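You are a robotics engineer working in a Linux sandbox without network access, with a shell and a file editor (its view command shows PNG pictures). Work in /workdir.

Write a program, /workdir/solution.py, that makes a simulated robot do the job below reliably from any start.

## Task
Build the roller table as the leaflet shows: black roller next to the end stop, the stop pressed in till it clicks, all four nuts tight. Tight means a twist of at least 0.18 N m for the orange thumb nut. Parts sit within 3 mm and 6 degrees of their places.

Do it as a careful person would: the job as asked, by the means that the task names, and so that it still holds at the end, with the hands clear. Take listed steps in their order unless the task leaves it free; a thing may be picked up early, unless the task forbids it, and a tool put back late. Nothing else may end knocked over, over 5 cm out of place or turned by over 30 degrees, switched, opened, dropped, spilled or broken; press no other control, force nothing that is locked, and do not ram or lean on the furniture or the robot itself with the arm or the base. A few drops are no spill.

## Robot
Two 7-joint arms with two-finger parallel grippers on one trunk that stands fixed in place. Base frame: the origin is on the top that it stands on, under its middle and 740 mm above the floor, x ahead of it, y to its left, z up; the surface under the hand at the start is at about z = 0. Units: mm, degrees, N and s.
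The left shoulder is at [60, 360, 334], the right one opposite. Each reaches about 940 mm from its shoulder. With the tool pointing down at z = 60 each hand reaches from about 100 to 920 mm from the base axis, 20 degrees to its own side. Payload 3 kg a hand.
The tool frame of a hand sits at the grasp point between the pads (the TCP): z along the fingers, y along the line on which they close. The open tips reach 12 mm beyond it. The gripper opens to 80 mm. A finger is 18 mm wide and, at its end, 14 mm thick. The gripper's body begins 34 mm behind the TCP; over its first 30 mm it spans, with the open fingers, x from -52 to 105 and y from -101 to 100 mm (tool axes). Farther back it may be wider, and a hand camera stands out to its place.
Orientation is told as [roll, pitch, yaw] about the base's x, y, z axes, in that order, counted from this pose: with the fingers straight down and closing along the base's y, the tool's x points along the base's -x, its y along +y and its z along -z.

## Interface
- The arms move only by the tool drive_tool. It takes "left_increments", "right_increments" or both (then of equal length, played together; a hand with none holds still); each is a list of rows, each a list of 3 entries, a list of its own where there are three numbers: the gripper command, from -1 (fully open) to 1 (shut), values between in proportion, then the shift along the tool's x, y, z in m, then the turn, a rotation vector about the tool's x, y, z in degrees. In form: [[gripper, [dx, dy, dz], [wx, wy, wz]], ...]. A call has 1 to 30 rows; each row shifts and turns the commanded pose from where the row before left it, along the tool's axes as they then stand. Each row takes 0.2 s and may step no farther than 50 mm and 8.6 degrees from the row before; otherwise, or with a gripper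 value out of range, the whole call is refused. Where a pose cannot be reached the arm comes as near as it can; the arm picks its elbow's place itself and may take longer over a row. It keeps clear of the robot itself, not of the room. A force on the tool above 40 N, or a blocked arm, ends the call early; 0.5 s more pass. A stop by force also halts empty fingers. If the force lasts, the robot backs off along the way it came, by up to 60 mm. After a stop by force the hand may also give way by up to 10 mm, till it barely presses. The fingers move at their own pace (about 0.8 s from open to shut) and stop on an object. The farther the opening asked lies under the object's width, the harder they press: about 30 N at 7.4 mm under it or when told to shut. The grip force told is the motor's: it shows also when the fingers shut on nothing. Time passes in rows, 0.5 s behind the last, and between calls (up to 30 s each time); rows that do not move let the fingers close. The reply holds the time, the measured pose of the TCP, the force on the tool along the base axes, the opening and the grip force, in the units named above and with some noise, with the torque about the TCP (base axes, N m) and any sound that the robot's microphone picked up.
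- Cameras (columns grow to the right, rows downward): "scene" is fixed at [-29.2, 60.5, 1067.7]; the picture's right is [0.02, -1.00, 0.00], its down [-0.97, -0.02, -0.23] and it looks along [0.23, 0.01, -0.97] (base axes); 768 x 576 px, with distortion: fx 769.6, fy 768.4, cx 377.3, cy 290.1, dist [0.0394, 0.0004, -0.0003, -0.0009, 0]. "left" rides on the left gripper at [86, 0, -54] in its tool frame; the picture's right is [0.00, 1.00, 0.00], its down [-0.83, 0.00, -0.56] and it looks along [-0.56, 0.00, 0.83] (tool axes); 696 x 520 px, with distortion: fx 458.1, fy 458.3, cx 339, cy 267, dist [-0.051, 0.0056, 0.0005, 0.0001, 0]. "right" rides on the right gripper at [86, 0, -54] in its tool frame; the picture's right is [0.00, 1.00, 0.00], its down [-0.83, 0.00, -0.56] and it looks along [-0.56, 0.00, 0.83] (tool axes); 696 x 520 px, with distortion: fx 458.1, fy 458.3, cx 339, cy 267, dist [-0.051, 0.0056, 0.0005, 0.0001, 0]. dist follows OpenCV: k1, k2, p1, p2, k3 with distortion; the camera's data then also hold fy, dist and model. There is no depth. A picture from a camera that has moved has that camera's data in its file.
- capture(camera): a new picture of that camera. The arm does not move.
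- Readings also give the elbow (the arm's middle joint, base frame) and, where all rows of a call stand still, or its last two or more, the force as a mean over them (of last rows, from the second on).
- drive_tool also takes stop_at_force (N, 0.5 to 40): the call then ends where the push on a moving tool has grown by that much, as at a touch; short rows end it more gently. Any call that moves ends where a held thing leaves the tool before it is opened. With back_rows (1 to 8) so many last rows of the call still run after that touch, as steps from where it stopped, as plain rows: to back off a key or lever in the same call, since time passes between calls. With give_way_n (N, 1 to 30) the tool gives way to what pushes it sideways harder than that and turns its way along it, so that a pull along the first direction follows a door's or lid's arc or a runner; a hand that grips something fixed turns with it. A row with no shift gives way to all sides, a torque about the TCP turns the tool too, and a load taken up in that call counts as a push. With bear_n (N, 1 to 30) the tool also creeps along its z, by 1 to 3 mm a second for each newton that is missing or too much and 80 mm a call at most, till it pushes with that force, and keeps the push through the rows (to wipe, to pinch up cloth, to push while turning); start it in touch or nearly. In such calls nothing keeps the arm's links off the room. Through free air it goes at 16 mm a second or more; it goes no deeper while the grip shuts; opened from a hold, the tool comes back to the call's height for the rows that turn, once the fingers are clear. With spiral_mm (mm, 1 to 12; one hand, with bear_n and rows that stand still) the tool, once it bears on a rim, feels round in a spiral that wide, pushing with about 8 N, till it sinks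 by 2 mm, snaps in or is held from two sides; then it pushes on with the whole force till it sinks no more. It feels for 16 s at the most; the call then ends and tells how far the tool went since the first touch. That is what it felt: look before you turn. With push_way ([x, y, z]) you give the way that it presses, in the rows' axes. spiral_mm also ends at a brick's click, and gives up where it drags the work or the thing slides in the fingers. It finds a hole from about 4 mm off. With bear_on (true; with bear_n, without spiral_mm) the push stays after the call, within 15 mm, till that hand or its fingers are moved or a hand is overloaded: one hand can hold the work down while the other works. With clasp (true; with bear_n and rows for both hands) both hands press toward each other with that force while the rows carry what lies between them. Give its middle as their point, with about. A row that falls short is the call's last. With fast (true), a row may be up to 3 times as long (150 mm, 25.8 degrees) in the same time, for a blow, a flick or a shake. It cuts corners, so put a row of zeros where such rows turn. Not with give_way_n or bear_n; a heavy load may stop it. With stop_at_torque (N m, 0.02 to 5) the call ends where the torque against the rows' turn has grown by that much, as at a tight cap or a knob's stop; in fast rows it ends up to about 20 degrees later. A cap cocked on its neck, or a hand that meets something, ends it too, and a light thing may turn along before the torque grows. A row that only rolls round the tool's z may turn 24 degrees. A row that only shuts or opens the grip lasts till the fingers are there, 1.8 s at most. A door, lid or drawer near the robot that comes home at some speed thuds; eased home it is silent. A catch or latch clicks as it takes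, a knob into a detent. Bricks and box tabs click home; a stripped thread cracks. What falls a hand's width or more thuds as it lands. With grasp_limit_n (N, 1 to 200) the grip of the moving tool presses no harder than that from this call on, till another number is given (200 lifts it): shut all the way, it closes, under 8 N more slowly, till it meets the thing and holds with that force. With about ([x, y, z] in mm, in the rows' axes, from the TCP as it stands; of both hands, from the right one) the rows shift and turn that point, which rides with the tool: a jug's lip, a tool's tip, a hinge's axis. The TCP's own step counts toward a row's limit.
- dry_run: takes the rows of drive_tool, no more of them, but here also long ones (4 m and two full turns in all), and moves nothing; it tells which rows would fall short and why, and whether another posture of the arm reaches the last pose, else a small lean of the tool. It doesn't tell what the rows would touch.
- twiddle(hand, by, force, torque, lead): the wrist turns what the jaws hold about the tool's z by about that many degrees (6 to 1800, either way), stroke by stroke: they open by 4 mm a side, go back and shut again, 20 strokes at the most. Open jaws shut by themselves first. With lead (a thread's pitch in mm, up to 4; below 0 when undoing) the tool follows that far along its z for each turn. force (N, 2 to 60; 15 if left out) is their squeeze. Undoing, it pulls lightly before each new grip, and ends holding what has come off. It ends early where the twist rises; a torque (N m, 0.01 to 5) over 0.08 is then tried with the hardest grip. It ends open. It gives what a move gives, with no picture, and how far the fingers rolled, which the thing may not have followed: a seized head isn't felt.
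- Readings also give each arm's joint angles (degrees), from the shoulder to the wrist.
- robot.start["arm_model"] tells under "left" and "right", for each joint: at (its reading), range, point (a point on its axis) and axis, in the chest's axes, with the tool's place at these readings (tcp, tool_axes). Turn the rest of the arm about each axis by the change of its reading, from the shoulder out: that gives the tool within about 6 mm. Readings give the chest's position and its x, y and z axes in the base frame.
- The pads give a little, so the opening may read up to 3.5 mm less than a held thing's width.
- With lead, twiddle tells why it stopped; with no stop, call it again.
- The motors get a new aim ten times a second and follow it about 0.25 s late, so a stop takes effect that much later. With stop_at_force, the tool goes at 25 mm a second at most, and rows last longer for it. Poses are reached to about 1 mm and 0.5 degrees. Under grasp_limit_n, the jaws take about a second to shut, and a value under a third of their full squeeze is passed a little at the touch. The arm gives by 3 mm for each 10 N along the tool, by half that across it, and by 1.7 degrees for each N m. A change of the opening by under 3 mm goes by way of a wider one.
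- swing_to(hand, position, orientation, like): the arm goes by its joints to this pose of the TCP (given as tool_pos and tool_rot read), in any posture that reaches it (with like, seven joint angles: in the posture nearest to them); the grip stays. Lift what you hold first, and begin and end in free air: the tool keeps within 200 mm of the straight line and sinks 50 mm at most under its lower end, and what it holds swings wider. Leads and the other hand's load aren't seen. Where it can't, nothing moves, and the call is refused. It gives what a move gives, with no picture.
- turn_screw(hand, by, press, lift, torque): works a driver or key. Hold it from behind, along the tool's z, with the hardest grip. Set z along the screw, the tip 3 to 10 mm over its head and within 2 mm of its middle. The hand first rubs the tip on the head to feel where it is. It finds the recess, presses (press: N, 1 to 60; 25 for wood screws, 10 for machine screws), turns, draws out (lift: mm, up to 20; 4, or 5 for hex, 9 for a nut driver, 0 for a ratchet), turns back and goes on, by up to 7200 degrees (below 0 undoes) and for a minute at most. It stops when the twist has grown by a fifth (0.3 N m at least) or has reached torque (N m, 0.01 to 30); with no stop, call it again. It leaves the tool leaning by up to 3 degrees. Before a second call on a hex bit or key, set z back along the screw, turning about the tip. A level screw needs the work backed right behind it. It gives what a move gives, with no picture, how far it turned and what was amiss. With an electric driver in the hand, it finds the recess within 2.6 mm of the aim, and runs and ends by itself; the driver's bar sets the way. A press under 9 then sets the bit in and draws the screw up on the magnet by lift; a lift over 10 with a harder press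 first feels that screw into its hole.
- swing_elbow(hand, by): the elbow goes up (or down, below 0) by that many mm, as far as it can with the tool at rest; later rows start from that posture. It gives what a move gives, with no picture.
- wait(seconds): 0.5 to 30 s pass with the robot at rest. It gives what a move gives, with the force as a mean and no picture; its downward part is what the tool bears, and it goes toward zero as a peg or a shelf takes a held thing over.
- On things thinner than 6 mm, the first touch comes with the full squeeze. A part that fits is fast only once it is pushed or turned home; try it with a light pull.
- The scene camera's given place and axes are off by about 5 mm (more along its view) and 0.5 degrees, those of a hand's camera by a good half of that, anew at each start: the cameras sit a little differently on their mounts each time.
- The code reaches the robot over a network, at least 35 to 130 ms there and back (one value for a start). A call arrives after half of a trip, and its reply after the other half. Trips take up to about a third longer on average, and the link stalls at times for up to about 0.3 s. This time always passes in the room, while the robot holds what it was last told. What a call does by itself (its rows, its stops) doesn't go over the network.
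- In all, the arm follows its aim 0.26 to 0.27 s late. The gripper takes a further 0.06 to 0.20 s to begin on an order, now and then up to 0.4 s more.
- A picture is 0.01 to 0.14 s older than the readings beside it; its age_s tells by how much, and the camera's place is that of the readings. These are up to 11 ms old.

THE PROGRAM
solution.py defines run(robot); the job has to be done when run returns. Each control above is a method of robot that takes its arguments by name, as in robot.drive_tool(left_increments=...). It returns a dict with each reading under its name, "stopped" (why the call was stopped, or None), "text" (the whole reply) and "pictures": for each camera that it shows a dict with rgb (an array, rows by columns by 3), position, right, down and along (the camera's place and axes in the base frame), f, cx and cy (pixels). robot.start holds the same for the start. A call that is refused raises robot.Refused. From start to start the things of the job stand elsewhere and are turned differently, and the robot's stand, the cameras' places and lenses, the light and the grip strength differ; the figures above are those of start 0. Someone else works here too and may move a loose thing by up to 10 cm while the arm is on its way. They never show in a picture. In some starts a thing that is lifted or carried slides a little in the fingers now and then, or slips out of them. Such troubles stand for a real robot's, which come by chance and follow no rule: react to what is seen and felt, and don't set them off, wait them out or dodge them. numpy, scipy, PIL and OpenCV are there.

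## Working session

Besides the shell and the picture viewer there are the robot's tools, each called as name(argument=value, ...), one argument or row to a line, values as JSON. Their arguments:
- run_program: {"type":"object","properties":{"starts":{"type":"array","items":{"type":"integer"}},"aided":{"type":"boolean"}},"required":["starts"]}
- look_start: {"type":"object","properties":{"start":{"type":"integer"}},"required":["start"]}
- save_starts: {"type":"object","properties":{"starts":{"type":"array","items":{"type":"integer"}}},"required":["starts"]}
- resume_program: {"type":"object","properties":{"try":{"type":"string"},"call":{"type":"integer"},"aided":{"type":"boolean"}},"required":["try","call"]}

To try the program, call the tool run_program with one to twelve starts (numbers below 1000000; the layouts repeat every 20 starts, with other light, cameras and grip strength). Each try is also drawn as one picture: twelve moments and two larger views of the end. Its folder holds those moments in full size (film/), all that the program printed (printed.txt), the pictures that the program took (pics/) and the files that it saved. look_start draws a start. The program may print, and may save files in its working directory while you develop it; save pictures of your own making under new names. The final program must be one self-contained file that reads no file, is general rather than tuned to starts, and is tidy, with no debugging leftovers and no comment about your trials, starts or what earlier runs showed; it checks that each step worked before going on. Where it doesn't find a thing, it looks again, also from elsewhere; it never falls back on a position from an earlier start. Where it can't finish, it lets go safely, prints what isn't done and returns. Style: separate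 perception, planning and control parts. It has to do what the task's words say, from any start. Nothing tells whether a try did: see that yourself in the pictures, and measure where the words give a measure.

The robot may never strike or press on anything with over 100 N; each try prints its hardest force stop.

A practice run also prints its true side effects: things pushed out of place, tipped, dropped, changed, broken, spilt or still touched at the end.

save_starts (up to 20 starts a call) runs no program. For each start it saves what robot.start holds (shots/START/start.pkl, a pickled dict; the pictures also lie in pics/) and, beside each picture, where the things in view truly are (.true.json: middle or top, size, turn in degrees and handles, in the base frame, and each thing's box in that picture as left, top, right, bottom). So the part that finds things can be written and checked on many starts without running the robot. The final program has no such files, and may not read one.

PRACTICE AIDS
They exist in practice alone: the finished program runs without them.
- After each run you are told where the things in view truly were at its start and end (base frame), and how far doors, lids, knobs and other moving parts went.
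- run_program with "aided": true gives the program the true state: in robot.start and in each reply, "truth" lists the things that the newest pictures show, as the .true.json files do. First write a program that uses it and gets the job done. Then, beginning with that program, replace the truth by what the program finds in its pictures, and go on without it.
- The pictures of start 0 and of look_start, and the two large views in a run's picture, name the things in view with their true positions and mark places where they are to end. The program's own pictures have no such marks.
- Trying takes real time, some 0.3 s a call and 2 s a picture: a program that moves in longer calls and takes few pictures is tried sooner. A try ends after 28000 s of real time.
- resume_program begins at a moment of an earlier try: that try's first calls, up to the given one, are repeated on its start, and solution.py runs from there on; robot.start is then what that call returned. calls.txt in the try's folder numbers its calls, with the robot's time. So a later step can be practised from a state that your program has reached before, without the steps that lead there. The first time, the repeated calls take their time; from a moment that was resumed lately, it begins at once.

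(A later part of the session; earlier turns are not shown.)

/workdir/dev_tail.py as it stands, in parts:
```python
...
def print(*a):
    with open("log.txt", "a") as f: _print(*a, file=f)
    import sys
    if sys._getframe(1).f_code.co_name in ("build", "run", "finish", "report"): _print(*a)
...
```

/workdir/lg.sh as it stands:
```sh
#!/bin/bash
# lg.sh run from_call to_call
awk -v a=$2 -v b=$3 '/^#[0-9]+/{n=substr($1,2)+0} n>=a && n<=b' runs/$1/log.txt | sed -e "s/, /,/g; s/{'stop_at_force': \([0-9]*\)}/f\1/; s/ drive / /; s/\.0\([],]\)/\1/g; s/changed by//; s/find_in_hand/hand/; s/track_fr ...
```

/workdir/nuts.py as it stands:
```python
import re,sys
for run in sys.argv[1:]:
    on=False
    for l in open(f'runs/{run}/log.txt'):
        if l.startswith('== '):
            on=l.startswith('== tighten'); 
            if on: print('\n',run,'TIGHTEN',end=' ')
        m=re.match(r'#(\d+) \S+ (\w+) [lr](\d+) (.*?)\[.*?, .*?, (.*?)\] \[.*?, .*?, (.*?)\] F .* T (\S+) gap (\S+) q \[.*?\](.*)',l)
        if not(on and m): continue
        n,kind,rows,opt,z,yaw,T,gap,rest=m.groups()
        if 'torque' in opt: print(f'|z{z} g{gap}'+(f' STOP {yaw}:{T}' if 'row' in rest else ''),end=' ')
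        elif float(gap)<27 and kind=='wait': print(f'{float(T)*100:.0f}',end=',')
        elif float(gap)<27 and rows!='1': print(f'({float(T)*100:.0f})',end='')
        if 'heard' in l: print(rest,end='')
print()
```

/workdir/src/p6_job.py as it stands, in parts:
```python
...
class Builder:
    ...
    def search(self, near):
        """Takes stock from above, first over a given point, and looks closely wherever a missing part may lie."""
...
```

```bash
cd /workdir; python nuts.py runs/032_start* 2>&1 | cut -c1-200; for s in 27 29 30 31 32 34 35 36 37; do echo "--- $s"; grep -n -E "^(nut|rail|silver roller|black roller|end stop):|heard|leant" runs/032_start$s/log.txt | cut -c1-260; done
```

```text
Traceback (most recent call last):
  File "/workdir/nuts.py", line 4, in <module>
    for l in open(f'runs/{run}/log.txt'):
             ~~~~^^^^^^^^^^^^^^^^^^^^^^^
FileNotFoundError: [Errno 2] No such file or directory: 'runs/runs/032_start27/log.txt'
--- 27
48:#40 90.9 drive r5 {'bear_n': 4, 'spiral_mm': 3.5} [248.9, 9.0, 75.1] [-0.1, 29.7, -8.3] F [0.5, -0.4, 0.2] T 0.0 gap 11.4 q [26.0, 143.0, 37.0] row 5 (right): it sank and bears again, or is held from two sides ['the right tool went since the first touch: [-
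576:nut: the nut slipped out of the fingers
--- 29
50:#42 92.0 drive r5 {'bear_n': 4, 'spiral_mm': 3.5} [295.8, 7.3, 76.3] [-0.1, 29.9, 10.9] F [2.6, -0.5, -2.1] T -0.01 gap 11.3 q [16.0, 133.0, 27.0] row 5 (right): it sank and bears again, or is held from two sides ['the right tool went since the first touch:
252:rail: the rail does not show in its place
275:nut: the nut is no longer where it was
--- 30
56:#48 99.4 drive r5 {'bear_n': 4, 'spiral_mm': 3.5} [250.2, 12.2, 75.6] [0.0, 28.6, -3.4] F [0.0, 0.5, 0.3] T -0.01 gap 11.3 q [19.0, 141.0, 34.0] row 5 (right): it sank and bears again, or is held from two sides ['the right tool went since the first touch: [
439:nut: the nut is no longer on its stud
--- 31
46:#39 83.8 drive r23 {'stop_at_force': 5} [284.6, 4.0, 75.4] [0.2, 29.9, -8.0] F [2.0, -0.4, -4.8] T -0.05 gap 11.6 q [22.0, 139.0, 35.0] row 17 (right): touch ['heard: snap']
205:rail: the rail is no longer where it was
--- 32
52:#44 93.0 drive r5 {'bear_n': 4, 'spiral_mm': 3.5} [293.6, -0.5, 74.9] [0.4, 29.9, 5.4] F [-0.5, 0.4, -0.4] T -0.06 gap 11.7 q [16.0, 135.0, 28.0] row 5 (right): it sank and bears again, or is held from two sides ['the right tool went since the first touch: 
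572:nut: the nut is no longer where it was
--- 34
46:#39 87.1 drive r23 {'stop_at_force': 5} [287.9, 5.6, 74.5] [0.0, 30.0, 3.7] F [-0.1, -1.1, -2.0] T 0.02 gap 11.6 q [21.0, 136.0, 31.0] row 18 (right): touch ['heard: snap']
265:nut: the fingers have no good hold on the nut
--- 35
56:#48 98.7 drive r5 {'bear_n': 4, 'spiral_mm': 3.5} [260.7, 2.4, 75.2] [0.1, 30.0, 2.1] F [0.8, 0.8, 0.4] T 0.02 gap 11.6 q [18.0, 140.0, 30.0] row 5 (right): it sank and bears again, or is held from two sides ['the right tool went since the first touch: [-0.
636:nut: the nut is no longer on its stud
--- 36
60:#52 100.9 drive r5 {'bear_n': 4, 'spiral_mm': 3.5} [282.0, 0.5, 74.8] [-0.1, 30.2, -6.7] F [0.1, 1.2, 0.0] T 0.0 gap 11.3 q [16.0, 139.0, 32.0] row 5 (right): it sank and bears again, or is held from two sides ['the right tool went since the first touch: [-
105:silver roller: the fingers have no good hold on the silver roller
273:rail: the rail slipped out of the fingers
--- 37
46:#39 86.4 drive r23 {'stop_at_force': 5} [254.8, 5.9, 74.9] [0.0, 30.0, -8.8] F [1.9, -1.6, -2.4] T -0.04 gap 11.5 q [23.0, 142.0, 35.0] row 18 (right): touch ['heard: snap']
82:silver roller: the right hand was stopped on its way
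```

```bash
cd /workdir; R=$(cd runs; ls -d 032_start* | grep -v 33); python sm2.py $R | cut -c1-170 | grep -v "^$" | awk '/#####/ || /!/ || /recover/ || /fr\(/' | head -80; python nuts.py $R | sed -E 's/\|z[0-9.]+ g[0-9.]+ //g' | cut -c1-140
```

```text
##### 032_start27
91 silver L t30 x19 l0 hand(-0.0,-0.3,0.7,-1|0.79) h0.8 fr(1.3,-0.0,-0.1|0.85,317)
154 rail R t10 x-3 l0 hand(0.3,-0.0,0.0,0|0.73) h-0.0 fr(0.0,0.0,-0.0|1.0,6) fr(-0.0,0.0,-0.0|1.0,6)
169 nut R t25 x2 l0 R t0 x0 l0 hand(0.0,-0.2,-0.3,1|0.63) fr(-0.1,-0.3,0.1|0.96,53) h5.9 fr(-0.2,0.2,-0.0|1.0,56)
245 nut R t35 x2 l0 R t0 x0 l0 hand(0.4,-0.1,0.2,1|0.66) fr(0.8,-0.2,0.0|0.91,22) h5.8 fr(0.2,1.0,0.7|0.75,36)
274 tighten  fr(-0.4,-1.4,-0.9|0.85,86) straddle right 306.0
403 nut R t30 x2 l0 !412 nut slipped out of fingers
412 recover
424 nut R t0 x0 l33 R t0 x0 l0 hand(-0.2,-0.1,0.2,5|0.7) h5.9 fr(0.5,-0.5,-0.0|1.0,12)
460 tighten  straddle right 282.0 !512 The roller table is built.
##### 032_start28
87 silver L t25 x19 l0 hand(-0.2,0.2,1.0,-0|0.75) h0.0 fr(2.3,-0.0,-0.3|0.9,288)
104 silver L t25 x19 l0 hand(0.2,-0.2,0.8,1|0.79) h9.9 h0.5 fr(2.0,-0.3,-0.2|0.79,291)
174 rail L t20 x-2 l0 hand(0.2,-0.1,0.6,-0|0.62) h0.9 fr(-0.2,0.0,0.0|1.0,17)
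304 tighten  fr(0.4,0.4,-0.0|0.88,33) straddle left 300.0
356 nut R t30 x2 l0 R t0 x0 l0 hand(0.8,0.0,-0.4,1|0.65) fr(-0.4,-0.5,0.2|1.0,51) h5.4
387 tighten  fr(-0.3,-0.4,0.3|0.96,55) straddle right 300.0
432 nut R t40 x2 l0 R t0 x0 l0 hand(0.2,0.1,-0.3,1|0.64) fr(1.9,-0.9,-0.9|0.78,41) h5.8 fr(0.3,0.7,1.0|0.88,17)
459 tighten  straddle right 300.0 !506 The roller table is built.
##### 032_start29
105 silver L t20 x2 l4 hand(-0.5,-0.0,0.1,1|0.82) h6.1 h-0.2 fr(1.3,-0.3,0.0|0.88,217)
150 rail R t15 x-75 l0 hand(-0.5,-0.3,0.4,0|0.75) h0.4 !167 rail does not show in its place
167 recover
172 nut R t25 x2 l0 !176 nut is no longer where it was
176 recover
188 nut R t12 x1 l0 R t0 x0 l0 hand(0.5,-0.5,-0.0,0|0.56) fr(1.1,1.2,-0.3|0.85,74) h8.3 h5.6
276 nut R t35 x2 l0 R t0 x0 l0 hand(0.6,-0.3,-0.5,2|0.66) h5.9 fr(-0.1,0.7,0.1|0.67,51)
351 nut R t30 x2 l0 R t0 x0 l0 hand(0.8,-0.3,-0.4,0|0.6) fr(-0.3,-0.2,0.1|0.94,47) h5.3
427 nut R t40 x2 l0 R t0 x0 l0 hand(0.1,-0.3,0.1,1|0.65) fr(1.4,0.1,-0.5|0.61,44) h9.2 h5.8 fr(-0.4,0.2,0.4|1.0,57)
456 tighten  fr(0.5,-0.6,-0.6|0.84,37) straddle right 126.0 !546 The roller table is built.
##### 032_start30
67 silver R t15 x23 l4 hand(-0.5,-0.1,0.7,-0|0.68) h18.1 h0.2 fr(1.1,-0.0,0.1|0.94,255)
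111 silver L t25 x19 l0 hand(-0.1,0.1,0.8,-0|0.85) h1.9 fr(1.3,-0.1,-0.1|0.86,291)
171 rail R t10 x-3 l0 hand(0.4,-0.0,0.7,-0|0.7) h0.7 fr(0.2,0.1,-0.1|1.0,11)
189 nut R t25 x2 l0 R t0 x0 l0 hand(-0.4,0.0,0.6,0|0.59) h6.4 fr(-0.4,-0.5,0.1|0.93,55)
217 tighten  fr(0.2,-0.1,0.1|0.89,57) straddle right 306.0
269 nut R t35 x2 l0 R t0 x0 l0 hand(-0.1,-0.1,0.6,0|0.6) h7.8 h5.9 fr(-0.4,0.0,-0.3|0.78,32)
298 tighten  fr(-2.0,0.2,-0.1|0.56,73) !301 nut is no longer on its stud
301 recover
361 nut R t40 x2 l0 R t0 x0 l0 hand(0.5,0.0,-0.0,0|0.58) fr(-0.5,0.1,-0.0|1.0,47) h6.0 fr(0.1,-0.1,0.1|1.0,37)
445 nut R t30 x2 l0 R t0 x0 l0 hand(1.0,-0.0,-0.7,1|0.6) fr(1.1,-0.3,-0.3|0.65,37) h5.5 fr(-1.3,-0.0,0.2|1.0,8) fr(-1.3,-0.0,0.2|1.0,8)
474 tighten  fr(-0.1,-0.5,-0.7|0.78,37) straddle right 114.0 !570 The roller table is built.
##### 032_start31
75 silver L t25 x19 l0 hand(-0.2,0.0,0.8,-0|0.7) h0.0 fr(1.6,-0.1,-0.1|0.86,292)
90 silver L t20 x2 l0 hand(-1.1,-0.1,0.4,1|0.8) h0.5 fr(1.3,-0.3,-0.0|0.85,253)
132 rail R t10 x-3 l0 !137 rail is no longer where it was
137 recover
184 rail L t20 x-2 l0 hand(0.0,-0.0,-0.3,-0|0.62) h1.0 fr(0.1,0.1,0.1|0.82,17)
229 tighten  fr(-0.5,0.2,0.1|0.93,57) straddle right 300.0
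350 nut R t30 x2 l0 R t0 x0 l0 hand(0.8,0.3,-0.6,1|0.68) fr(-0.5,-0.5,-0.0|0.93,56) h5.6 fr(0.4,0.2,-0.1|1.0,48)
424 nut R t40 x2 l0 R t0 x0 l0 hand(-0.2,0.4,0.2,1|0.61) h6.1 fr(0.7,-0.2,0.1|0.88,8) fr(0.5,-0.2,0.2|0.73,11)
453 tighten  straddle right 300.0 !512 The roller table is built.
##### 032_start32
162 rail L t30 x-2 l0 hand(-0.1,-0.1,0.0,-0|0.52) h-0.0 fr(-0.1,-0.2,0.0|1.0,18)
253 nut R t35 x2 l0 R t0 x0 l0 hand(0.6,0.3,0.0,0|0.65) fr(-0.0,-0.8,-0.1|0.98,53) h5.8 fr(-0.4,0.4,-0.2|0.97,31)
329 nut R t30 x2 l0 R t0 x0 l0 hand(0.5,0.2,-0.3,1|0.67) fr(0.0,-0.3,0.1|1.0,35) h6.0
404 nut R t40 x2 l0 !409 nut is no longer where it was
409 recover
420 nut R t20 x1 l0 R t0 x0 l0 hand(1.1,0.2,-0.5,1|0.66) fr(0.6,-0.7,0.2|0.97,30) h5.6
456 tighten  straddle right 294.0 !505 The roller table is built.
##### 032_start34
149 rail R t10 x-3 l0 hand(0.5,-0.4,0.1,-0|0.76) h0.2 fr(-0.1,-0.1,0.0|1.0,13)
164 nut R t25 x2 l0 !170 fingers have no good hold on nut
170 recover
216 tighten  fr(-0.1,-0.6,0.0|0.91,47) straddle right 300.0
260 nut R t35 x2 l0 R t0 x0 l0 hand(0.1,-0.4,0.0,0|0.66) h6.1 fr(0.8,1.5,0.2|0.97,34)
287 tighten  fr(0.1,-1.6,-0.3|0.86,64) straddle right 306.0
343 nut R t30 x2 l0 R t0 x0 l0 hand(0.8,-0.4,-0.7,1|0.67) fr(-0.8,0.1,0.1|1.0,34) h5.5
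420 nut R t40 x2 l0 R t0 x0 l0 hand(0.5,-0.5,-0.3,1|0.63) fr(2.6,1.2,-0.3|0.62,37) fr(-1.5,-0.8,-0.4|0.68,38) h8.5 h5.4 fr(-1.6,0.7,0.3|1.0,51)
451 tighten  straddle right 282.0 !502 The roller table is built.
##### 032_start35
66 silver R t15 x18 l8 hand(-0.5,0.1,0.9,0|0.7) h19.4 h0.2 fr(1.3,-0.3,0.1|0.82,240)
81 silver L t20 x24 l0 hand(0.2,-0.2,0.4,-0|0.74) h12.8 h0.3 fr(1.4,-0.2,-0.1|0.87,276)
163 rail R t10 x-3 l0 hand(0.5,0.1,0.1,0|0.54) h0.1 fr(-0.1,-0.0,0.0|1.0,13)
181 nut R t25 x2 l0 R t0 x0 l0 hand(1.0,0.2,-0.6,1|0.53) fr(-0.0,-0.0,-0.0|0.96,54) h7.5 h5.6
212 tighten  fr(0.5,-0.1,0.0|0.85,55) straddle right 306.0
259 nut R t35 x2 l0 R t0 x0 l0 hand(0.5,0.1,0.1,0|0.53) h6.1 fr(0.1,0.3,0.2|0.76,25)
344 nut R t40 x2 l0 R t0 x0 l0 hand(-0.1,-0.0,-0.4,2|0.55) fr(-0.1,0.4,-0.1|1.0,34) h6.1 fr(1.7,-0.4,0.1|0.72,107)
371 tighten  fr(-1.9,1.5,-0.4|0.83,78) straddle right 300.0
427 nut R t30 x2 l0 R t0 x0 l0 hand(0.6,-0.0,-0.3,2|0.55) fr(1.5,-0.6,-0.0|0.83,35) h5.6 fr(-2.1,-0.6,0.6|0.86,42)

 032_start27 TIGHTEN STOP -153.6:0.06 (11)(17)(26)(25)(21)(34)(27)(43)
 032_start27 TIGHTEN STOP -141.5:-0.08 (9)(5)(0)(-7)(-6)(9)(6)(10)(17)(18)(21)(21)(21)(37)(37)
 032_start27 TIGHTEN STOP 168.0:-0.11 (8)(12)(20)(18)(13)(26)(17)(27)(35)(33)
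 032_start27 TIGHTEN STOP -133.7:-0.06 (10)(8)(14)(17)(29)(15)(28)(28)(41)
 032_start28 TIGHTEN STOP 166.2:-0.09 (8)(0)(7)(-1)(11)(7)(12)(4)(18)(19)(22)(27)(43)
 032_start28 TIGHTEN STOP -0.7:0.02 (4)(17)(10)(10)(1)(-6)(19)(23)(18)(17)(25)(35)(35)
 032_start28 TIGHTEN STOP -175.9:-0.04 (10)(10)(16)(14)(14)(19)(30)(28)(33)
 032_start28 TIGHTEN STOP 176.7:-0.04 (-2)(19)(11)(18)(27)(23)(34)(33)
 032_start29 TIGHTEN STOP 169.7:-0.05 (1)(8)(7)(14)(22)(26)(26)(20)(30)(33)(26)(35)
 032_start29 TIGHTEN STOP 169.7:-0.05 (4)(14)(22)(27)(20)(31)(37)(48)
 032_start29 TIGHTEN STOP -142.6:-0.07 (9)(11)(17)(12)(19)(23)(28)(30)(23)(37)(31)
 032_start29 TIGHTEN STOP 149.2:-0.06 (14)(12)(10)(4)(-3)(15)(12)(26)(13)(22)(28)(34)(30)
 032_start30 TIGHTEN STOP -148.7:-0.08 (8)(9)(1)(1)(-9)(0)(2)(14)(8)(6)(21)(22)(22)(32)(36)
 032_start30 TIGHTEN 
 032_start30 TIGHTEN STOP -146.4:-0.01 (10)(13)(14)(17)(22)(18)(25)(25)(18)(23)(8)(15)(3)(-7)(0)(-2)(-9)(24)(32)(23)
 032_start30 TIGHTEN STOP 177.8:-0.1 (5)(9)(13)(16)(15)(24)(17)(21)(10)(5)(1)(-2)(-3)(19)(16)(30)(30)(32)
 032_start30 TIGHTEN STOP 152.7:-0.09 (7)(14)(17)(13)(19)(15)(24)(19)(15)(44)(25)(41)
 032_start31 TIGHTEN STOP 161.7:-0.06 (4)(5)(13)(6)(19)(18)(22)(30)(34)(27)
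 032_start31 TIGHTEN STOP 167.8:-0.04 (2)(3)(5)(3)(9)(15)(15)(17)(16)(24)(39)(38)
 032_start31 TIGHTEN STOP -151.2:-0.03 (11)(9)(8)(16)(17)(17)(29)(23)(28)(38)(32)
 032_start31 TIGHTEN STOP 177.5:-0.04 (12)(7)(17)(11)(12)(21)(28)(19)(10)(21)(10)(10)(-2)(-3)(19)(34)(32)(41)
 032_start32 TIGHTEN STOP 161.5:0.02 (11)(18)(19)(22)(22)(27)(33)(33)
 032_start32 TIGHTEN STOP -153.5:-0.11 (11)(7)(1)(15)(23)(18)(15)(23)(42)(30)
 032_start32 TIGHTEN STOP -158.3:0.07 (8)(12)(7)(14)(22)(29)(21)(32)(30)(37)
 032_start32 TIGHTEN STOP 145.5:-0.06 (11)(12)(20)(22)(26)(23)(40)(35)
 032_start34 TIGHTEN STOP 160.4:0.07 (6)(21)(18)(21)(18)(21)(30)(43)
 032_start34 TIGHTEN STOP -161.7:0.01 (10)(11)(17)(18)(20)(28)(28)(31)(29)(29)(17)(18)(17)(19)(14)(13)(13)(3)(5)(-4)
 032_start34 TIGHTEN STOP 160.4:-0.09 (8)(5)(11)(12)(15)(23)(19)(22)(24)(37)(29)(25)
 032_start34 TIGHTEN STOP 102.7:-0.06 (10)(10)(14)(20)(26)(12)(23)(38)(47)
 032_start35 TIGHTEN STOP -178.3:0.0 (7)(10)(11)(16)(14)(18)(28)(28)(21)(44)
 032_start35 TIGHTEN STOP 174.0:-0.05 (6)(9)(18)(19)(20)(12)(14)(14)(12)(5)(1)(5)(-8)(-7)(29)(35)(28)
 032_start35 TIGHTEN STOP 175.2:-0.03 (8)(9)(14)(20)(18)(15)(15)(19)(11)(10)(8)(2)(-9)(17)(26)(20)(22)(31)(34)(48)
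 032_start35 TIGHTEN 
 032_start35 TIGHTEN STOP 170.1:-0.03 (7)(11)(6)(-1)(-6)(-4)(6)(8)(17)(19)(13)(28)(19)(31)(34)(42)
 032_start36 TIGHTEN STOP 145.2:0.09 (8)(13)(14)(12)(18)(19)(32)(34)(24)
 032_start36 TIGHTEN STOP 155.5:-0.01 (1)(-5)(7)(17)(12)(7)(21)(24)(18)(26)(27)(34)(26)(31)
 032_start36 TIGHTEN STOP -146.9:-0.11 (10)(1)(4)(18)(21)(21)(14)(13)(2)(-4)(19)(21)(26)(26)(36)(41)
 032_start36 TIGHTEN STOP 177.1:-0.06 (3)(11)(14)(13)(21)(14)(30)(21)(21)(28)(15)(18)(11)(15)(4)(3)(-8)(26)(32)(38)
 032_start37 TIGHTEN STOP -179.3:0.0 (16)(15)(13)(18)(23)(25)(27)(44)
 032_start37 TIGHTEN STOP -161.9:0.01 (12)(15)(20)(26)(22)(17)(29)(40)(24)
 032_start37 TIGHTEN STOP 162.1:-0.01 (6)(8)(12)(8)(21)(16)(28)(35)(35)
 032_start37 TIGHTEN STOP 112.6:-0.08 (5)(13)(9)(11)(17)(18)(25)(38)(36)
 032_start38 TIGHTEN STOP -158.1:0.05 (11)(13)(16)(15)(18)(20)(28)(26)(29)(35)
 032_start38 TIGHTEN STOP -155.3:-0.08 (-3)(13)(17)(11)(13)(20)(25)(23)(32)(45)
 032_start38 TIGHTEN STOP 173.1:-0.05 (8)(4)(1)(-2)(7)(16)(5)(14)(19)(23)(30)(35)(35)
 032_start38 TIGHTEN STOP 108.6:-0.04 (7)(7)(5)(-4)(11)(5)(17)(8)(18)(20)(33)(26)(24)(29)(33)(51)
```

```bash
cd /workdir; ./lg.sh 032_start34 312 345 170
```

```text
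#312 670.1 r1  [316.3,228.9,77.4] [0,0,-96.2] F [1,0.5,0] T -0.04 gap 25.3 q [25,105,-182]  
#313 675.8 r25 {'stop_at_torque': 0.1} [316,229.1,76.5] [0,0,-42] F [2.7,3.3,-0.2] T 0.0 gap 25.3 q [-31,104,89]  
#314 679.8 r14  [315.4,228.8,77] [0.1,-0.3,-95.6] F [-0.7,0.2,0.4] T 0.01 gap 33.3 q [26,105,-182]  
#315 680.8 r2  [316.2,228.3,77] [0,-0.4,-96.1] F [-0.3,0.1,-0.8] T 0.0 gap 33.3 q [26,105,-181]  
#316 682.0 r1  [316,227.5,76.9] [-0.1,0,-96.1] F [0.8,-1.8,0.5] T 0.0 gap 24.9 q [26,105,-181]  
#317 688.5 r29 {'stop_at_torque': 0.1} [316.2,228.8,76.4] [0.1,-0.2,89.7] F [2.3,4,0.3] T -0.01 gap 23.6 q [-7,106,-28]  
#318 691.5 r9  [315.9,228.8,77] [0,0,-95.6] F [0.6,-0.6,0.4] T 0.0 gap 32.7 q [27,105,-181]  
#319 692.5 r2  [315.8,228.8,76.9] [-0.1,0,-96.2] F [-0.7,0.1,-0.8] T -0.02 gap 32.7 q [27,105,-181]  
#320 693.5 r1  [316.3,228.7,76.9] [0,0,-96.2] F [1.9,-0.3,0.3] T 0.01 gap 24.0 q [27,105,-181]  
#321 696.6 r29 {'stop_at_torque': 0.1} [316.2,228.9,76.8] [0.2,-0.1,-161.7] F [-0.1,0.5,0.8] T 0.01 gap 24.1 q [15,105,-122] row 12: the torque grew by the amount asked 
#322 697.6 r2  [316.2,228.9,76.8] [0.2,-0.1,-164.4] F [-1.5,-2.3,2] T 0.1 gap 24.0 q [15,105,-120]  
#323 698.6 r2  [316.2,228.9,76.7] [0.1,-0.1,-167.3] F [-0.8,-2.6,2.2] T 0.11 gap 24.0 q [14,105,-118]  
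#324 699.6 r2  [316.2,228.9,76.7] [0.1,-0.1,-170.1] F [-0.9,-1.7,2.6] T 0.17 gap 24.0 q [14,105,-115]  
#325 700.6 r2  [316.2,228.9,76.7] [0.1,-0.1,-173.1] F [-0.1,0.7,0.7] T 0.18 gap 24.0 q [13,105,-112]  
#326 701.6 r2  [316.2,228.9,76.7] [0,-0.1,-176.3] F [-1,-1.8,1.6] T 0.2 gap 24.0 q [13,106,-109]  
#327 702.6 r2  [316.2,228.9,76.7] [0,-0.1,-178.9] F [0.4,2.1,0.7] T 0.28 gap 24.1 q [12,106,-107]  
#328 703.6 r2  [316.2,228.9,76.7] [0,-0.1,178.1] F [0.3,3.3,0.4] T 0.28 gap 24.1 q [12,106,-104]  
#329 704.7 r2  [316.2,229,76.6] [0,-0.1,175.3] F [1.2,1.6,-0.4] T 0.31 gap 23.9 q [11,106,-102]  
#330 705.7 r2  [315.9,229,76.6] [0,-0.2,172] F [0,-0.7,0.4] T 0.29 gap 24.6 q [11,106,-99]  
#331 706.7 r2  [315.9,229,76.6] [0,0,169] F [-0.2,0.4,-0.5] T 0.29 gap 24.7 q [10,106,-96]  
#332 707.7 r2  [316,229,76.6] [0,0,165.9] F [-0.3,0.2,-0.4] T 0.17 gap 25.0 q [10,106,-93]  
#333 708.7 r2  [315.7,229.1,76.6] [0,0,163] F [0.7,1.1,0.5] T 0.18 gap 25.5 q [9,106,-91]  
#334 709.7 r2  [315.6,229.2,76.6] [0,-0.1,159.7] F [1.1,-0.1,1.5] T 0.17 gap 25.3 q [9,106,-88]  
#335 710.7 r2  [316,229.1,76.6] [0,-0.1,157] F [-0.5,-1.1,1.8] T 0.19 gap 25.4 q [8,106,-86]  
#336 711.7 r2  [316.2,229,76.6] [0,-0.1,154.1] F [-0.6,-1.7,1.3] T 0.14 gap 25.4 q [8,106,-83]  
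#337 712.8 r2  [315.9,229.2,76.6] [0,-0.1,150.6] F [0.1,2.1,-0.6] T 0.13 gap 25.3 q [7,106,-80]  
#338 713.8 r2  [316,229.2,76.5] [0,0.3,147.6] F [-0.1,-1.3,0.3] T 0.13 gap 25.2 q [6,106,-77]  
#339 714.8 r2  [316,229.2,76.5] [0,0.3,144.6] F [0,1,0.2] T 0.03 gap 25.1 q [6,106,-74]  
#340 715.8 r2  [315.7,229.3,76.5] [0,0.3,141.6] F [-0.3,0,-0.2] T 0.05 gap 24.8 q [5,106,-71]  
#341 716.8 r2  [316.2,228.9,76.5] [0,0.2,138.5] F [0.9,0.5,0.8] T -0.04 gap 24.7 q [4,106,-70]  
#342 717.8 r1  [316.2,228.9,76.5] [0,0.2,138.5] F [-0.2,-0.4,-0.4] T -0.02 gap 32.2 q [4,106,-70]  
#343 720.0 r8  [316.6,228.7,118.6] [0,0.2,138.5] F [0.7,0.2,-0.1] T 0.01 gap 32.2 q [4,106,-70]  
== build_in nut
   plan None 0
   plan None 0
== relay
#344 dry every row is in reach
   plan (0,'right',4.7,[262,-286,18],[2,0,7.4],[0,30,0],[330,-176,18],0,(25.5,-7.5),[0,30,1]) 80
#345 736.0 r30  [331.7,-241.4,209.2] [5.3,25.8,20] F [0.5,-0.8,-0.1] T -0.01 gap 41.5 q [-17,155,3]  
```

```bash
cd /workdir; grep -n -v "touch\|torque grew\|sank" runs/032_start36/log.txt | grep -E "row [0-9]|force" | grep -v "stop_at_force': 6} .*\]  $" | cut -c1-260 | head; echo; python sm2.py 032_start36 032_start37 | cut -c1-170 | head -60
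```

```text
272:#184 406.1 drive r15  [358.3, -46.3, 123.0] [-0.4, 10.1, 86.2] F [-0.2, 0.3, -0.5] T 0.01 gap 0.0 q [20.0, 145.0, -26.0] row 10 (right): the held thing left the tool 
336:#223 493.9 drive l29 {'stop_at_force': 5} [247.2, 104.5, 68.0] [0.2, 30.2, 82.6] F [0.7, 0.0, -0.5] T 0.0 gap 17.1 q [24.0, 163.0, 22.0] row 23 (left): the force on the tool passed its limit at 40 N (the readings are from after 

##### 032_start36

39 end stop R t30 x1 l0 hand(1.4,-0.1,0.7,0|0.91) h12.3 h0.6
57 black R t-10 x9 l16 hand(0.3,-0.0,-0.4,-0|0.62) h8.9 h-0.5 fr(1.1,-1.4,-0.6|0.9,228)
73 silver R t15 x1 l8 !80 fingers have no good hold on silver roller
80 recover
95 silver R t15 x1 l8 hand(-0.6,0.0,-0.9,0|0.86) h12.8 h0.2 fr(1.2,-0.1,-0.0|0.91,226)
112 silver L t30 x19 l0 hand(-0.1,-0.1,0.3,-0|0.82) h8.1 h0.0 fr(1.2,0.1,-0.1|0.88,303)
129 silver L t25 x19 l0 hand(0.2,0.1,0.1,-4|0.93) h0.6 fr(1.6,0.0,-0.1|0.86,324)
143 silver L t20 x2 l16 hand(0.0,0.0,-2.3,-1|0.8) h8.0 h-0.5
161 silver L t20 x2 l16 hand(-0.1,-0.1,-0.2,1|0.84) h11.3 h-0.5
176 rail R t10 x-3 l0 !184 rail slipped out of fingers
184 recover
195 rail R t10 x-3 l0 hand(-0.1,-0.1,0.5,0|0.58) h0.5
210 rail L t30 x-38 l0 hand(0.6,-0.2,0.5,-0|0.73) h0.9 fr(-0.1,-0.1,0.1|1.0,45)
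226 nut R t25 x2 l0 R t0 x0 l0 hand(1.2,-0.0,-0.8,1|0.63) h8.4 h5.4 fr(-0.1,-0.4,0.1|1.0,34)
261 tighten  straddle right 300.0
307 nut R t35 x2 l0 R t0 x0 l0 hand(1.1,-0.0,-0.7,1|0.64) h5.3 fr(1.0,0.3,0.2|0.78,32)
337 tighten  straddle right 300.0
388 nut R t30 x2 l0 R t0 x0 l0 hand(1.4,-0.1,-0.7,1|0.63) fr(-0.2,-0.3,0.1|0.96,49) h5.6
417 tighten  straddle right 306.0
470 nut R t40 x2 l0 R t0 x0 l0 hand(1.2,-0.1,-0.7,1|0.63) fr(0.2,-0.5,-0.2|1.0,17) h5.6
499 tighten  straddle right 300.0 !558 The roller table is built.
##### 032_start37

28 end stop R t30 x1 l0 hand(0.1,-0.1,0.1,0|0.85) h0.1
43 black R t-10 x9 l16 hand(0.1,-0.1,-0.2,-0|0.7) h1.8
58 silver R t15 x23 l4 !60 right hand was stopped on its way
60 recover
64 silver R t15 x23 l4 hand(-0.2,-0.1,0.4,1|0.7) h8.2 h-0.5
79 silver L t25 x2 l0 hand(0.1,-0.0,-0.2,1|0.83) h1.3
95 silver L t25 x19 l0 hand(0.1,0.1,1.3,-1|0.85) h7.7 h0.8
110 silver L t15 x1 l16 hand(-0.2,-0.1,0.3,1|0.77) h8.7 h-0.5 fr(1.1,-1.9,0.6|0.84,225)
125 silver L t20 x2 l16 hand(-0.0,-0.1,0.1,1|0.81) h19.2 h-0.2
141 rail L t15 x-3 l0 hand(-0.1,-0.1,0.3,-0|0.69) h2.2
155 rail R t10 x-3 l0 hand(-0.0,-0.1,-0.0,-0|0.74) h0.1 fr(0.0,0.1,-0.0|1.0,12)
170 nut R t25 x2 l0 R t0 x0 l0 hand(0.1,-0.1,-0.0,0|0.62) h6.2
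197 tighten  fr(-0.5,-0.6,0.1|0.96,49) straddle right 306.0
241 nut R t35 x2 l0 R t0 x0 l0 hand(-0.1,-0.2,0.0,-0|0.64) h5.8 fr(0.5,0.4,0.1|0.96,28)
269 tighten  straddle right 306.0
314 nut R t40 x2 l0 R t0 x0 l0 hand(-0.2,-0.2,0.1,1|0.64) fr(0.1,0.1,-0.0|1.0,49) h6.2 fr(0.3,0.1,0.1|1.0,23)
342 tighten  fr(-0.1,-0.1,0.1|0.98,47) straddle right 300.0
389 nut R t30 x2 l0 R t0 x0 l0 hand(0.2,-0.1,-0.1,1|0.67) fr(1.6,-1.0,-1.0|0.7,43) h5.7 fr(-0.3,1.1,1.0|1.0,13)
419 tighten  straddle right 288.0 !469 The roller table is built.
```

```bash
cd /workdir; ./lg.sh 032_start36 216 226 330; echo; ./lg.sh 032_start37 55 66 260; echo; ./lg.sh 032_start36 74 82 200;  echo; ./lg.sh 032_start34 164 171 200
```

```text
#216 479.6 l2 f6 [321.7,414.6,25.8] [0,30.3,92.9] F [0.1,0.1,0] T -0.01 gap 39.9 q [-8,163,7]  
#217 480.8 l1  [321.8,414.6,25.7] [0,30.3,92.9] F [0.2,0.3,0.3] T -0.04 gap 17.1 q [-8,163,7]  
#218 482.2 l4  [320.8,415,37.1] [0,30.3,92.9] F [-0.5,0.4,-0.5] T -0.03 gap 17.1 q [-9,164,10]  
== insert
#219 486.0 l15  [273.1,103.2,96.5] [-0.1,30.2,82.5] F [-0.3,-0.9,-0.5] T 0.03 gap 17.1 q [23,164,36]  
#220 look
   fit hand rail [0.55,-0.18,0.51,-0,-0.14,0.02] 0.73 52
   fit frame [0.05,-0.02,-0,-0,0,0.04] 0.91 122
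#221 487.7 l4  [248.8,103.5,92.4] [-0.1,30.2,82.5] F [0.9,-0.2,-1.1] T 0.0 gap 17.1 q [25,166,33]  
#222 488.7 l2  [248,104.1,91.2] [-0.1,30.2,82.5] F [-0.1,0,-0.9] T 0.01 gap 17.1 q [25,166,32]  
#223 493.9 l29 f5 [247.2,104.5,68] [0.2,30.2,82.6] F [0.7,0,-0.5] T 0.0 gap 17.1 q [24,163,22] row 23: the force on the tool passed its limit at 40 N (the readings are from after 
   height 0.88
#224 495.1 l1  [247.2,104.5,68] [0.2,30.2,82.6] F [-0.2,0,-0.3] T -0.02 gap 28.0 q [24,163,22]  
#225 497.0 l7  [250.2,119.5,105.4] [0.2,30.2,82.6] F [0.3,0.1,0.1] T -0.03 gap 28.0 q [24,170,39]  
#226 look
   fit frame [-0.13,-0.12,-0,-0,0,0.05] 1.0 45
   fit check_seat rail [-0.41,-0.73,0,-0,0,-0.01] 0.91 68
== build_in nut
   plan None 0
   plan None 0
   plan None 0
   plan None 0
== relay

#55 118.1 r29 f3 [252.8,51,52.3] [16.2,-9,168.4] F [-0.1,1.4,-1.1] T 0.0 gap 23.8 q [26,132,-99] row 22: touch 
   height 1.76
#56 119.3 r1  [252.8,51,52.3] [16.2,-9,168.4] F [0.2,0.7,-0.7] T -0.01 gap 28.2 q [26,132,-99]  
#57 121.3 r7  [258.9,61.2,92.9] [16.2,-9,168.4] F [0.3,0.1,-0.4] T -0.01 gap 28.2 q [28,131,-101]  
#58 look
   fit frame [-0.16,-0.19,0,-0,0,0.08] 0.93 209
   fit check_seat black [1.06,-0.09,-0,0,-0,0] 1.0 78
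== build_in silver
#59 dry every row is in reach
   plan (0,'right',4.9,[230,-76,21],[23.2,0,9.4],[0,15,0],[60,0,41],4,(25,-4.5),[0,15,-180]) 82
#60 126.5 r13  [198.9,-65.7,119.7] [0,15.3,-179.6] F [0.2,0,-0.4] T -0.03 gap 41.8 q [34,172,-84] row 12: the arm was blocked (arm near the robot's body) 
silver: the right hand was stopped on its way
== recover
#61 128.2 swing r0  [199.2,-65.5,119.6] [0.1,15.5,-179.7] F [-0.1,-0.8,-0.4] T -0.02 gap 41.8 q [2,170,-72]  
#62 135.2 r30  [280.7,-101.6,340.2] [0.5,34.2,0.4] F [0.1,0.6,-0.3] T 0.02 gap 79.8 q [-5,138,34]  
#63 136.0 r1  [280.7,-101.6,340] [0.4,34.2,0.5] F [0.2,-0.4,0.1] T 0.01 gap 79.8 q [-5,138,34]  
#64 look
   fit frame [-0.02,0.07,0,0,0,-0] 0.93 367
   fit refit nut [-0.36,0.99,-0,0,-0,0] 0.97 95
   fit refit nut [0.3,-1,-0,-0,0,0] 0.97 94
   fit refit nut [-0.93,-0.38,-0,0,-0,0] 0.97 95
   fit refit nut [-0.33,-0.91,-0,-0,0,0] 0.94 93
   fit refit silver [-0.19,-1.67,-0,-0,-0,-0.49] 0.85 130
   scene fra:275,147,0/-99 lea:458,147,0/-98 rai:329,-175,14/90 nut:206,-286,18/180 nut:206,-232,18/0 nut:262,-286,18/90 nut:262,-231,18/36 sil:230,-77,21/0 rai:341,447,14/89 sil:274,416,21/-1 sil:275,480,21/-1 sil:276,544,21/-1 sil:273,352,21/-1 [[0.36,-2.76,
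== build_in silver
#65 dry every row is in reach
   plan (0,'right',5.2,[230,-77,21],[23.2,0,9.4],[0,15,0],[60,0,41],4,(25,-4.5),[-0,15,180]) 68
#66 144.7 r29  [192.4,-77,78.5] [0.1,14.7,179.8] F [-0.6,0.5,0.1] T 0.02 gap 42.0 q [8,167,-53]  

#74 dry every row is in reach
   plan (0,'right',2.2,[230,-76,21],[1.2,0,9.4],[0,15,0],[60,0,41],8,(25,-4.5),[-0,15,-180]) 260
#75 163.0 r13  [214.6,-76.5,79.8] [0.4,14.9,180] F [0.4,0,0.1] T -0.01 gap 41.8 q [23,165,-56]  
#76 look
   fit refit silver [0.63,-1.46,0,-0,-0,0.01] 0.82 157
#77 166.5 r14 f6 [230,-77.2,30.6] [0,15.2,-179.7] F [0.5,-0.3,-0.5] T 0.03 gap 41.8 q [19,157,-35]  
#78 168.2 r1  [230,-77.1,30.6] [0,15.2,-179.7] F [-0.3,1.2,0.3] T -0.02 gap 23.6 q [19,157,-35]  
#79 169.6 r4  [229.1,-76.7,42.4] [0,15.2,-179.7] F [0.1,0.1,-0.4] T -0.03 gap 19.8 q [19,158,-39]  
#80 170.8 r1  [229.1,-76.7,42.4] [0,15.2,-179.7] F [0.4,0.5,0.3] T -0.02 gap 41.9 q [19,158,-39]  
silver: the fingers have no good hold on the silver roller
== recover
#81 172.1 r1  [229.1,-76.7,42.3] [0,15.2,-179.7] F [-0.6,0.3,-0.5] T 0.0 gap 46.0 q [19,158,-39]  
#82 174.3 r8  [222.2,-78.4,81.9] [0,15.2,-179.7] F [0,-0.8,0.1] T -0.04 gap 46.0 q [22,165,-57]  

#164 look
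   fit frame [-0.14,-0.09,-0,-0,0,0.01] 1.0 13
   fit check_seat rail [-0.16,0.85,0,-0,-0,0.09] 0.96 72
== build_in nut
   plan None 0
   plan None 0
   plan None 0
   plan None 0
== relay
#165 dry every row is in reach
   plan (0,'right',4,[262,-231,18],[1.7,0,7.2],[0,25,0],[330,-176,18],0,(25.5,-7.5),[0,25,8]) 117
#166 354.9 r14  [283.2,-228.2,71.1] [-0.1,24.9,7.3] F [-0.2,0.8,0.6] T 0.02 gap 42.6 q [15,165,8]  
#167 look
   fit refit nut [-0.88,0.01,-0,0,0,0] 0.95 84
#168 358.4 r14 f6 [263,-230.5,25.8] [-0.1,24.9,7.4] F [-0.1,1.1,0.6] T 0.0 gap 42.6 q [15,166,9]  
#169 359.9 r1  [263.1,-230.5,25.8] [-0.1,24.9,7.4] F [-0.8,-0.1,0.1] T -0.01 gap 0.0 q [15,166,9]  
#170 361.1 r1  [263.1,-230.5,25.7] [-0.1,24.9,7.4] F [0.1,-0.2,-0.1] T 0.01 gap 42.6 q [15,166,9]  
nut: the fingers have no good hold on the nut
== recover
#171 362.1 r1  [263.1,-230.5,25.7] [-0.1,24.9,7.4] F [-0.1,0.3,-0.2] T -0.02 gap 46.7 q [15,166,9]  
```

```bash
cd /workdir; grep -H -E "blocked|leant|passed its limit" runs/0[123]*/log.txt | sed 's/runs\///; s/log.txt://' | cut -c1-260; echo; python - <<'E'
import re,glob,collections
rows=[]
for f in sorted(glob.glob('runs/03[2]*/log.txt')+glob.glob('runs/02[46]*/log.txt')):
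    for l in open(f):
        m=re.search(r'#(\d+) \S+ \w+ ([lr])\d+ .*?(\[[^\]]*\]) (\[[^\]]*\]) F .* q \[(\S+), (\S+), (\S+)\]',l)
        if m and float(m[6])>=169: rows.append((f.split('/')[1],m[1],m[2],m[3],m[4],float(m[5]),float(m[6])))
print(len(rows))
for r in sorted(rows,key=lambda r:-(abs(r[5])+5*r[6]))[:25]: print(*r)
E
```

```text
014_start5/#303 511.1 drive r12 {'stop_at_force': 6} [342.4, -176.7, 20.2] [0.2, 0.0, 92.7] F [0.3, 1.0, 1.3] T 0.0 gap 40.1 q [19.0, 158.0, -13.0] row 12 (right): F passed its limit at 40 N (the readings are from after the stop); the com 
023_start15/#251 630.6 drive l13 {'stop_at_force': 6} [303.5, 244.2, 82.5] [0.2, 21.9, 2.2] F [-0.5, -0.6, -0.1] T -0.01 gap 32.6 q [2.0, 165.0, 11.0] row 11 (left): the force on the tool passed its limit at 40 N (the readings are from after 
028_start0/#52 144.0 drive r8  [430.0, -99.9, 62.3] [0.3, 65.5, 0.2] F [1.1, -0.1, 0.7] T 0.02 gap 25.5 q [-4.0, 98.0, 12.0] row 7 (right): the arm was blocked (hand on something outside) ['the right wrist leant on something, up to 20 N']
028_start0/#54 146.6 drive r7  [426.6, -100.4, 73.8] [-0.2, 66.3, -0.3] F [0.9, 0.1, -0.3] T 0.01 gap 29.7 q [-4.0, 99.0, 13.0] row 4 (right): the arm was blocked (hand on something outside) ['the right wrist leant on something, up to 39 N', 'hardest press of 
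028_start0/#55 147.6 drive r1  [426.6, -100.4, 73.8] [-0.2, 66.3, -0.2] F [-1.0, 0.7, -0.8] T -0.02 gap 33.5 q [-4.0, 99.0, 13.0]  ['the right wrist leant on something, up to 4 N', 'hardest press of base, trunk or arm so far: 37 N']
028_start0/#56 148.9 drive r7  [424.2, -100.8, 85.5] [-0.6, 66.6, -0.5] F [-0.1, 0.3, -0.7] T -0.02 gap 33.5 q [-3.0, 100.0, 13.0] row 4 (right): the arm was blocked ['the right wrist leant on something, up to 55 N', 'hardest press of base, trunk or arm so far
028_start0/#57 150.3 drive r1  [424.4, -100.7, 85.0] [-0.5, 66.4, -0.5] F [-0.4, -0.1, -0.1] T 0.0 gap 37.7 q [-3.0, 100.0, 13.0]  ['the right wrist leant on something, up to 9 N', 'hardest press of base, trunk or arm so far: 51 N']
028_start0/#58 151.8 drive r9  [422.9, -100.6, 99.4] [-0.7, 66.8, -0.6] F [0.6, 0.9, -0.4] T 0.02 gap 37.7 q [-3.0, 100.0, 14.0] row 5 (right): the arm was blocked (hand on something outside) ['the right wrist leant on something, up to 41 N', 'hardest press of
028_start0/#59 152.8 drive r1  [422.9, -100.6, 99.4] [-0.7, 66.8, -0.5] F [0.4, -0.9, 0.4] T -0.01 gap 41.7 q [-3.0, 100.0, 14.0]  ['the right wrist leant on something, up to 6 N', 'hardest press of base, trunk or arm so far: 51 N']
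028_start0/#60 154.2 drive r8  [422.4, -100.9, 114.5] [-1.0, 67.2, -0.8] F [0.2, -0.2, 0.0] T 0.01 gap 41.7 q [-3.0, 101.0, 14.0] row 4 (right): the arm was blocked (hand on something outside) ['the right wrist leant on something, up to 36 N', 'hardest press o
028_start0/#61 157.2 drive r10  [470.1, -98.5, 339.3] [-0.2, 34.2, 0.0] F [0.6, 1.3, 1.0] T 0.03 gap 79.6 q [-5.0, 105.0, 24.0]  ['the right wrist leant on something, up to 7 N', 'hardest press of base, trunk or arm so far: 51 N']
028_start1/#52 133.9 drive r8  [432.2, -256.2, 67.2] [0.1, 62.4, -0.2] F [-0.7, 0.5, 0.8] T 0.03 gap 25.5 q [3.0, 112.0, 7.0] row 8 (right): the arm was blocked (hand on something outside) ['the right wrist leant on something, up to 39 N', 'hardest press of ba
028_start1/#53 135.2 drive r1  [432.1, -256.2, 67.2] [0.2, 62.4, -0.2] F [0.3, -1.0, 0.3] T -0.02 gap 29.7 q [3.0, 112.0, 7.0]  ['the right wrist leant on something, up to 6 N', 'hardest press of base, trunk or arm so far: 35 N']
028_start1/#54 136.6 drive r7  [430.5, -256.2, 81.5] [0.0, 62.9, -0.3] F [-0.9, -0.8, 0.3] T 0.04 gap 29.7 q [3.0, 112.0, 7.0] row 4 (right): the arm was blocked (hand on something outside) ['the right wrist leant on something, up to 37 N', 'hardest press of b
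028_start1/#55 137.6 drive r1  [430.5, -256.2, 81.5] [0.0, 62.9, -0.3] F [0.0, 0.7, -0.1] T 0.04 gap 33.4 q [3.0, 112.0, 7.0]  ['the right wrist leant on something, up to 6 N', 'hardest press of base, trunk or arm so far: 37 N']
028_start1/#56 139.0 drive r8  [429.7, -256.1, 97.2] [-0.1, 63.3, -0.3] F [0.2, -0.2, -0.4] T -0.01 gap 33.4 q [4.0, 113.0, 7.0] row 4 (right): the arm was blocked (hand on something outside) ['the right wrist leant on something, up to 38 N', 'hardest press of
028_start1/#57 140.3 drive r1  [429.7, -256.1, 97.2] [0.0, 63.3, -0.3] F [0.2, 0.3, -0.8] T -0.05 gap 37.8 q [4.0, 113.0, 7.0]  ['the right wrist leant on something, up to 6 N', 'hardest press of base, trunk or arm so far: 38 N']
028_start1/#58 141.9 drive r8  [431.6, -256.2, 113.6] [-0.1, 63.3, -0.3] F [-0.2, -0.6, 0.0] T 0.0 gap 37.8 q [4.0, 113.0, 7.0] row 6 (right): the arm was blocked (hand on something outside) ['the right wrist leant on something, up to 36 N', 'hardest press of 
028_start1/#59 143.5 drive r11  [432.3, -254.8, 115.1] [-0.3, 62.9, -0.6] F [0.0, -0.4, -0.1] T -0.02 gap 79.8 q [4.0, 113.0, 8.0] row 3 (right): the arm was blocked ['the right wrist leant on something, up to 12 N', 'hardest press of base, trunk or arm so far
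032_start36/#223 493.9 drive l29 {'stop_at_force': 5} [247.2, 104.5, 68.0] [0.2, 30.2, 82.6] F [0.7, 0.0, -0.5] T 0.0 gap 17.1 q [24.0, 163.0, 22.0] row 23 (left): the force on the tool passed its limit at 40 N (the readings are from after 
032_start37/#60 126.5 drive r13  [198.9, -65.7, 119.7] [0.0, 15.3, -179.6] F [0.2, 0.0, -0.4] T -0.03 gap 41.8 q [34.0, 172.0, -84.0] row 12 (right): the arm was blocked (arm near the robot's body) 

406
024_start19 46 r [229.8, -136.0, 78.3] [-0.2, -9.9, -179.6] 40.0 171.0
032_start34 92 l [277.2, 480.3, 79.5] [0.1, 20.0, -0.8] -45.0 170.0
032_start37 60 r [198.9, -65.7, 119.7] [0.0, 15.3, -179.6] 34.0 172.0
026_start26 45 r [229.6, -136.4, 79.9] [0.2, -10.4, -179.7] 36.0 171.0
032_start31 45 r [229.8, -135.8, 78.9] [0.1, -9.9, -179.7] 34.0 171.0
024_start22 45 r [229.4, -137.2, 78.6] [0.1, -9.9, -179.7] 33.0 171.0
032_start27 46 r [228.5, -136.6, 78.1] [0.0, -10.0, -179.9] 33.0 171.0
032_start29 48 r [228.6, -135.0, 79.1] [-0.2, -9.7, 179.9] 32.0 171.0
032_start32 118 l [252.1, 479.8, 43.0] [0.0, 20.0, 13.6] -27.0 172.0
032_start34 45 r [230.7, -137.4, 79.3] [0.1, -9.6, -179.8] 27.0 172.0
032_start36 146 l [269.2, 483.4, 77.3] [-0.5, 19.8, 2.6] -32.0 171.0
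024_start20 47 r [231.9, -138.3, 77.5] [-0.4, -10.0, 179.8] 31.0 171.0
024_start20 51 r [221.8, -138.2, 41.9] [0.1, -9.9, 179.7] 31.0 171.0
026_start42 55 r [229.5, -138.8, 80.1] [0.3, -10.1, -179.8] 26.0 172.0
032_start29 52 r [221.7, -134.9, 41.6] [-0.1, -9.8, -179.6] 31.0 171.0
026_start43 54 r [230.2, -135.8, 78.0] [-0.2, -10.3, -179.8] 30.0 171.0
026_start43 58 r [221.6, -136.2, 40.9] [0.0, -9.9, -179.8] 30.0 171.0
032_start32 117 l [253.5, 480.2, 31.6] [0.0, 20.0, 13.6] -25.0 172.0
032_start38 100 l [282.3, 428.8, 43.4] [0.1, 20.1, 3.2] -30.0 171.0
032_start32 116 l [253.4, 479.0, 31.8] [0.0, 20.0, 13.6] -24.0 172.0
032_start37 45 r [230.7, -136.6, 80.4] [0.1, -9.8, -179.6] 24.0 172.0
024_start21 58 r [229.5, -136.6, 79.0] [0.1, -10.2, 179.7] 28.0 171.0
032_start32 50 r [228.3, -136.0, 79.0] [-0.2, -9.9, 179.7] 23.0 172.0
032_start34 49 r [221.3, -136.2, 41.4] [0.1, -9.6, -179.8] 28.0 171.0
032_start35 54 r [229.3, -135.2, 78.3] [-0.1, -9.8, -179.9] 28.0 171.0
```

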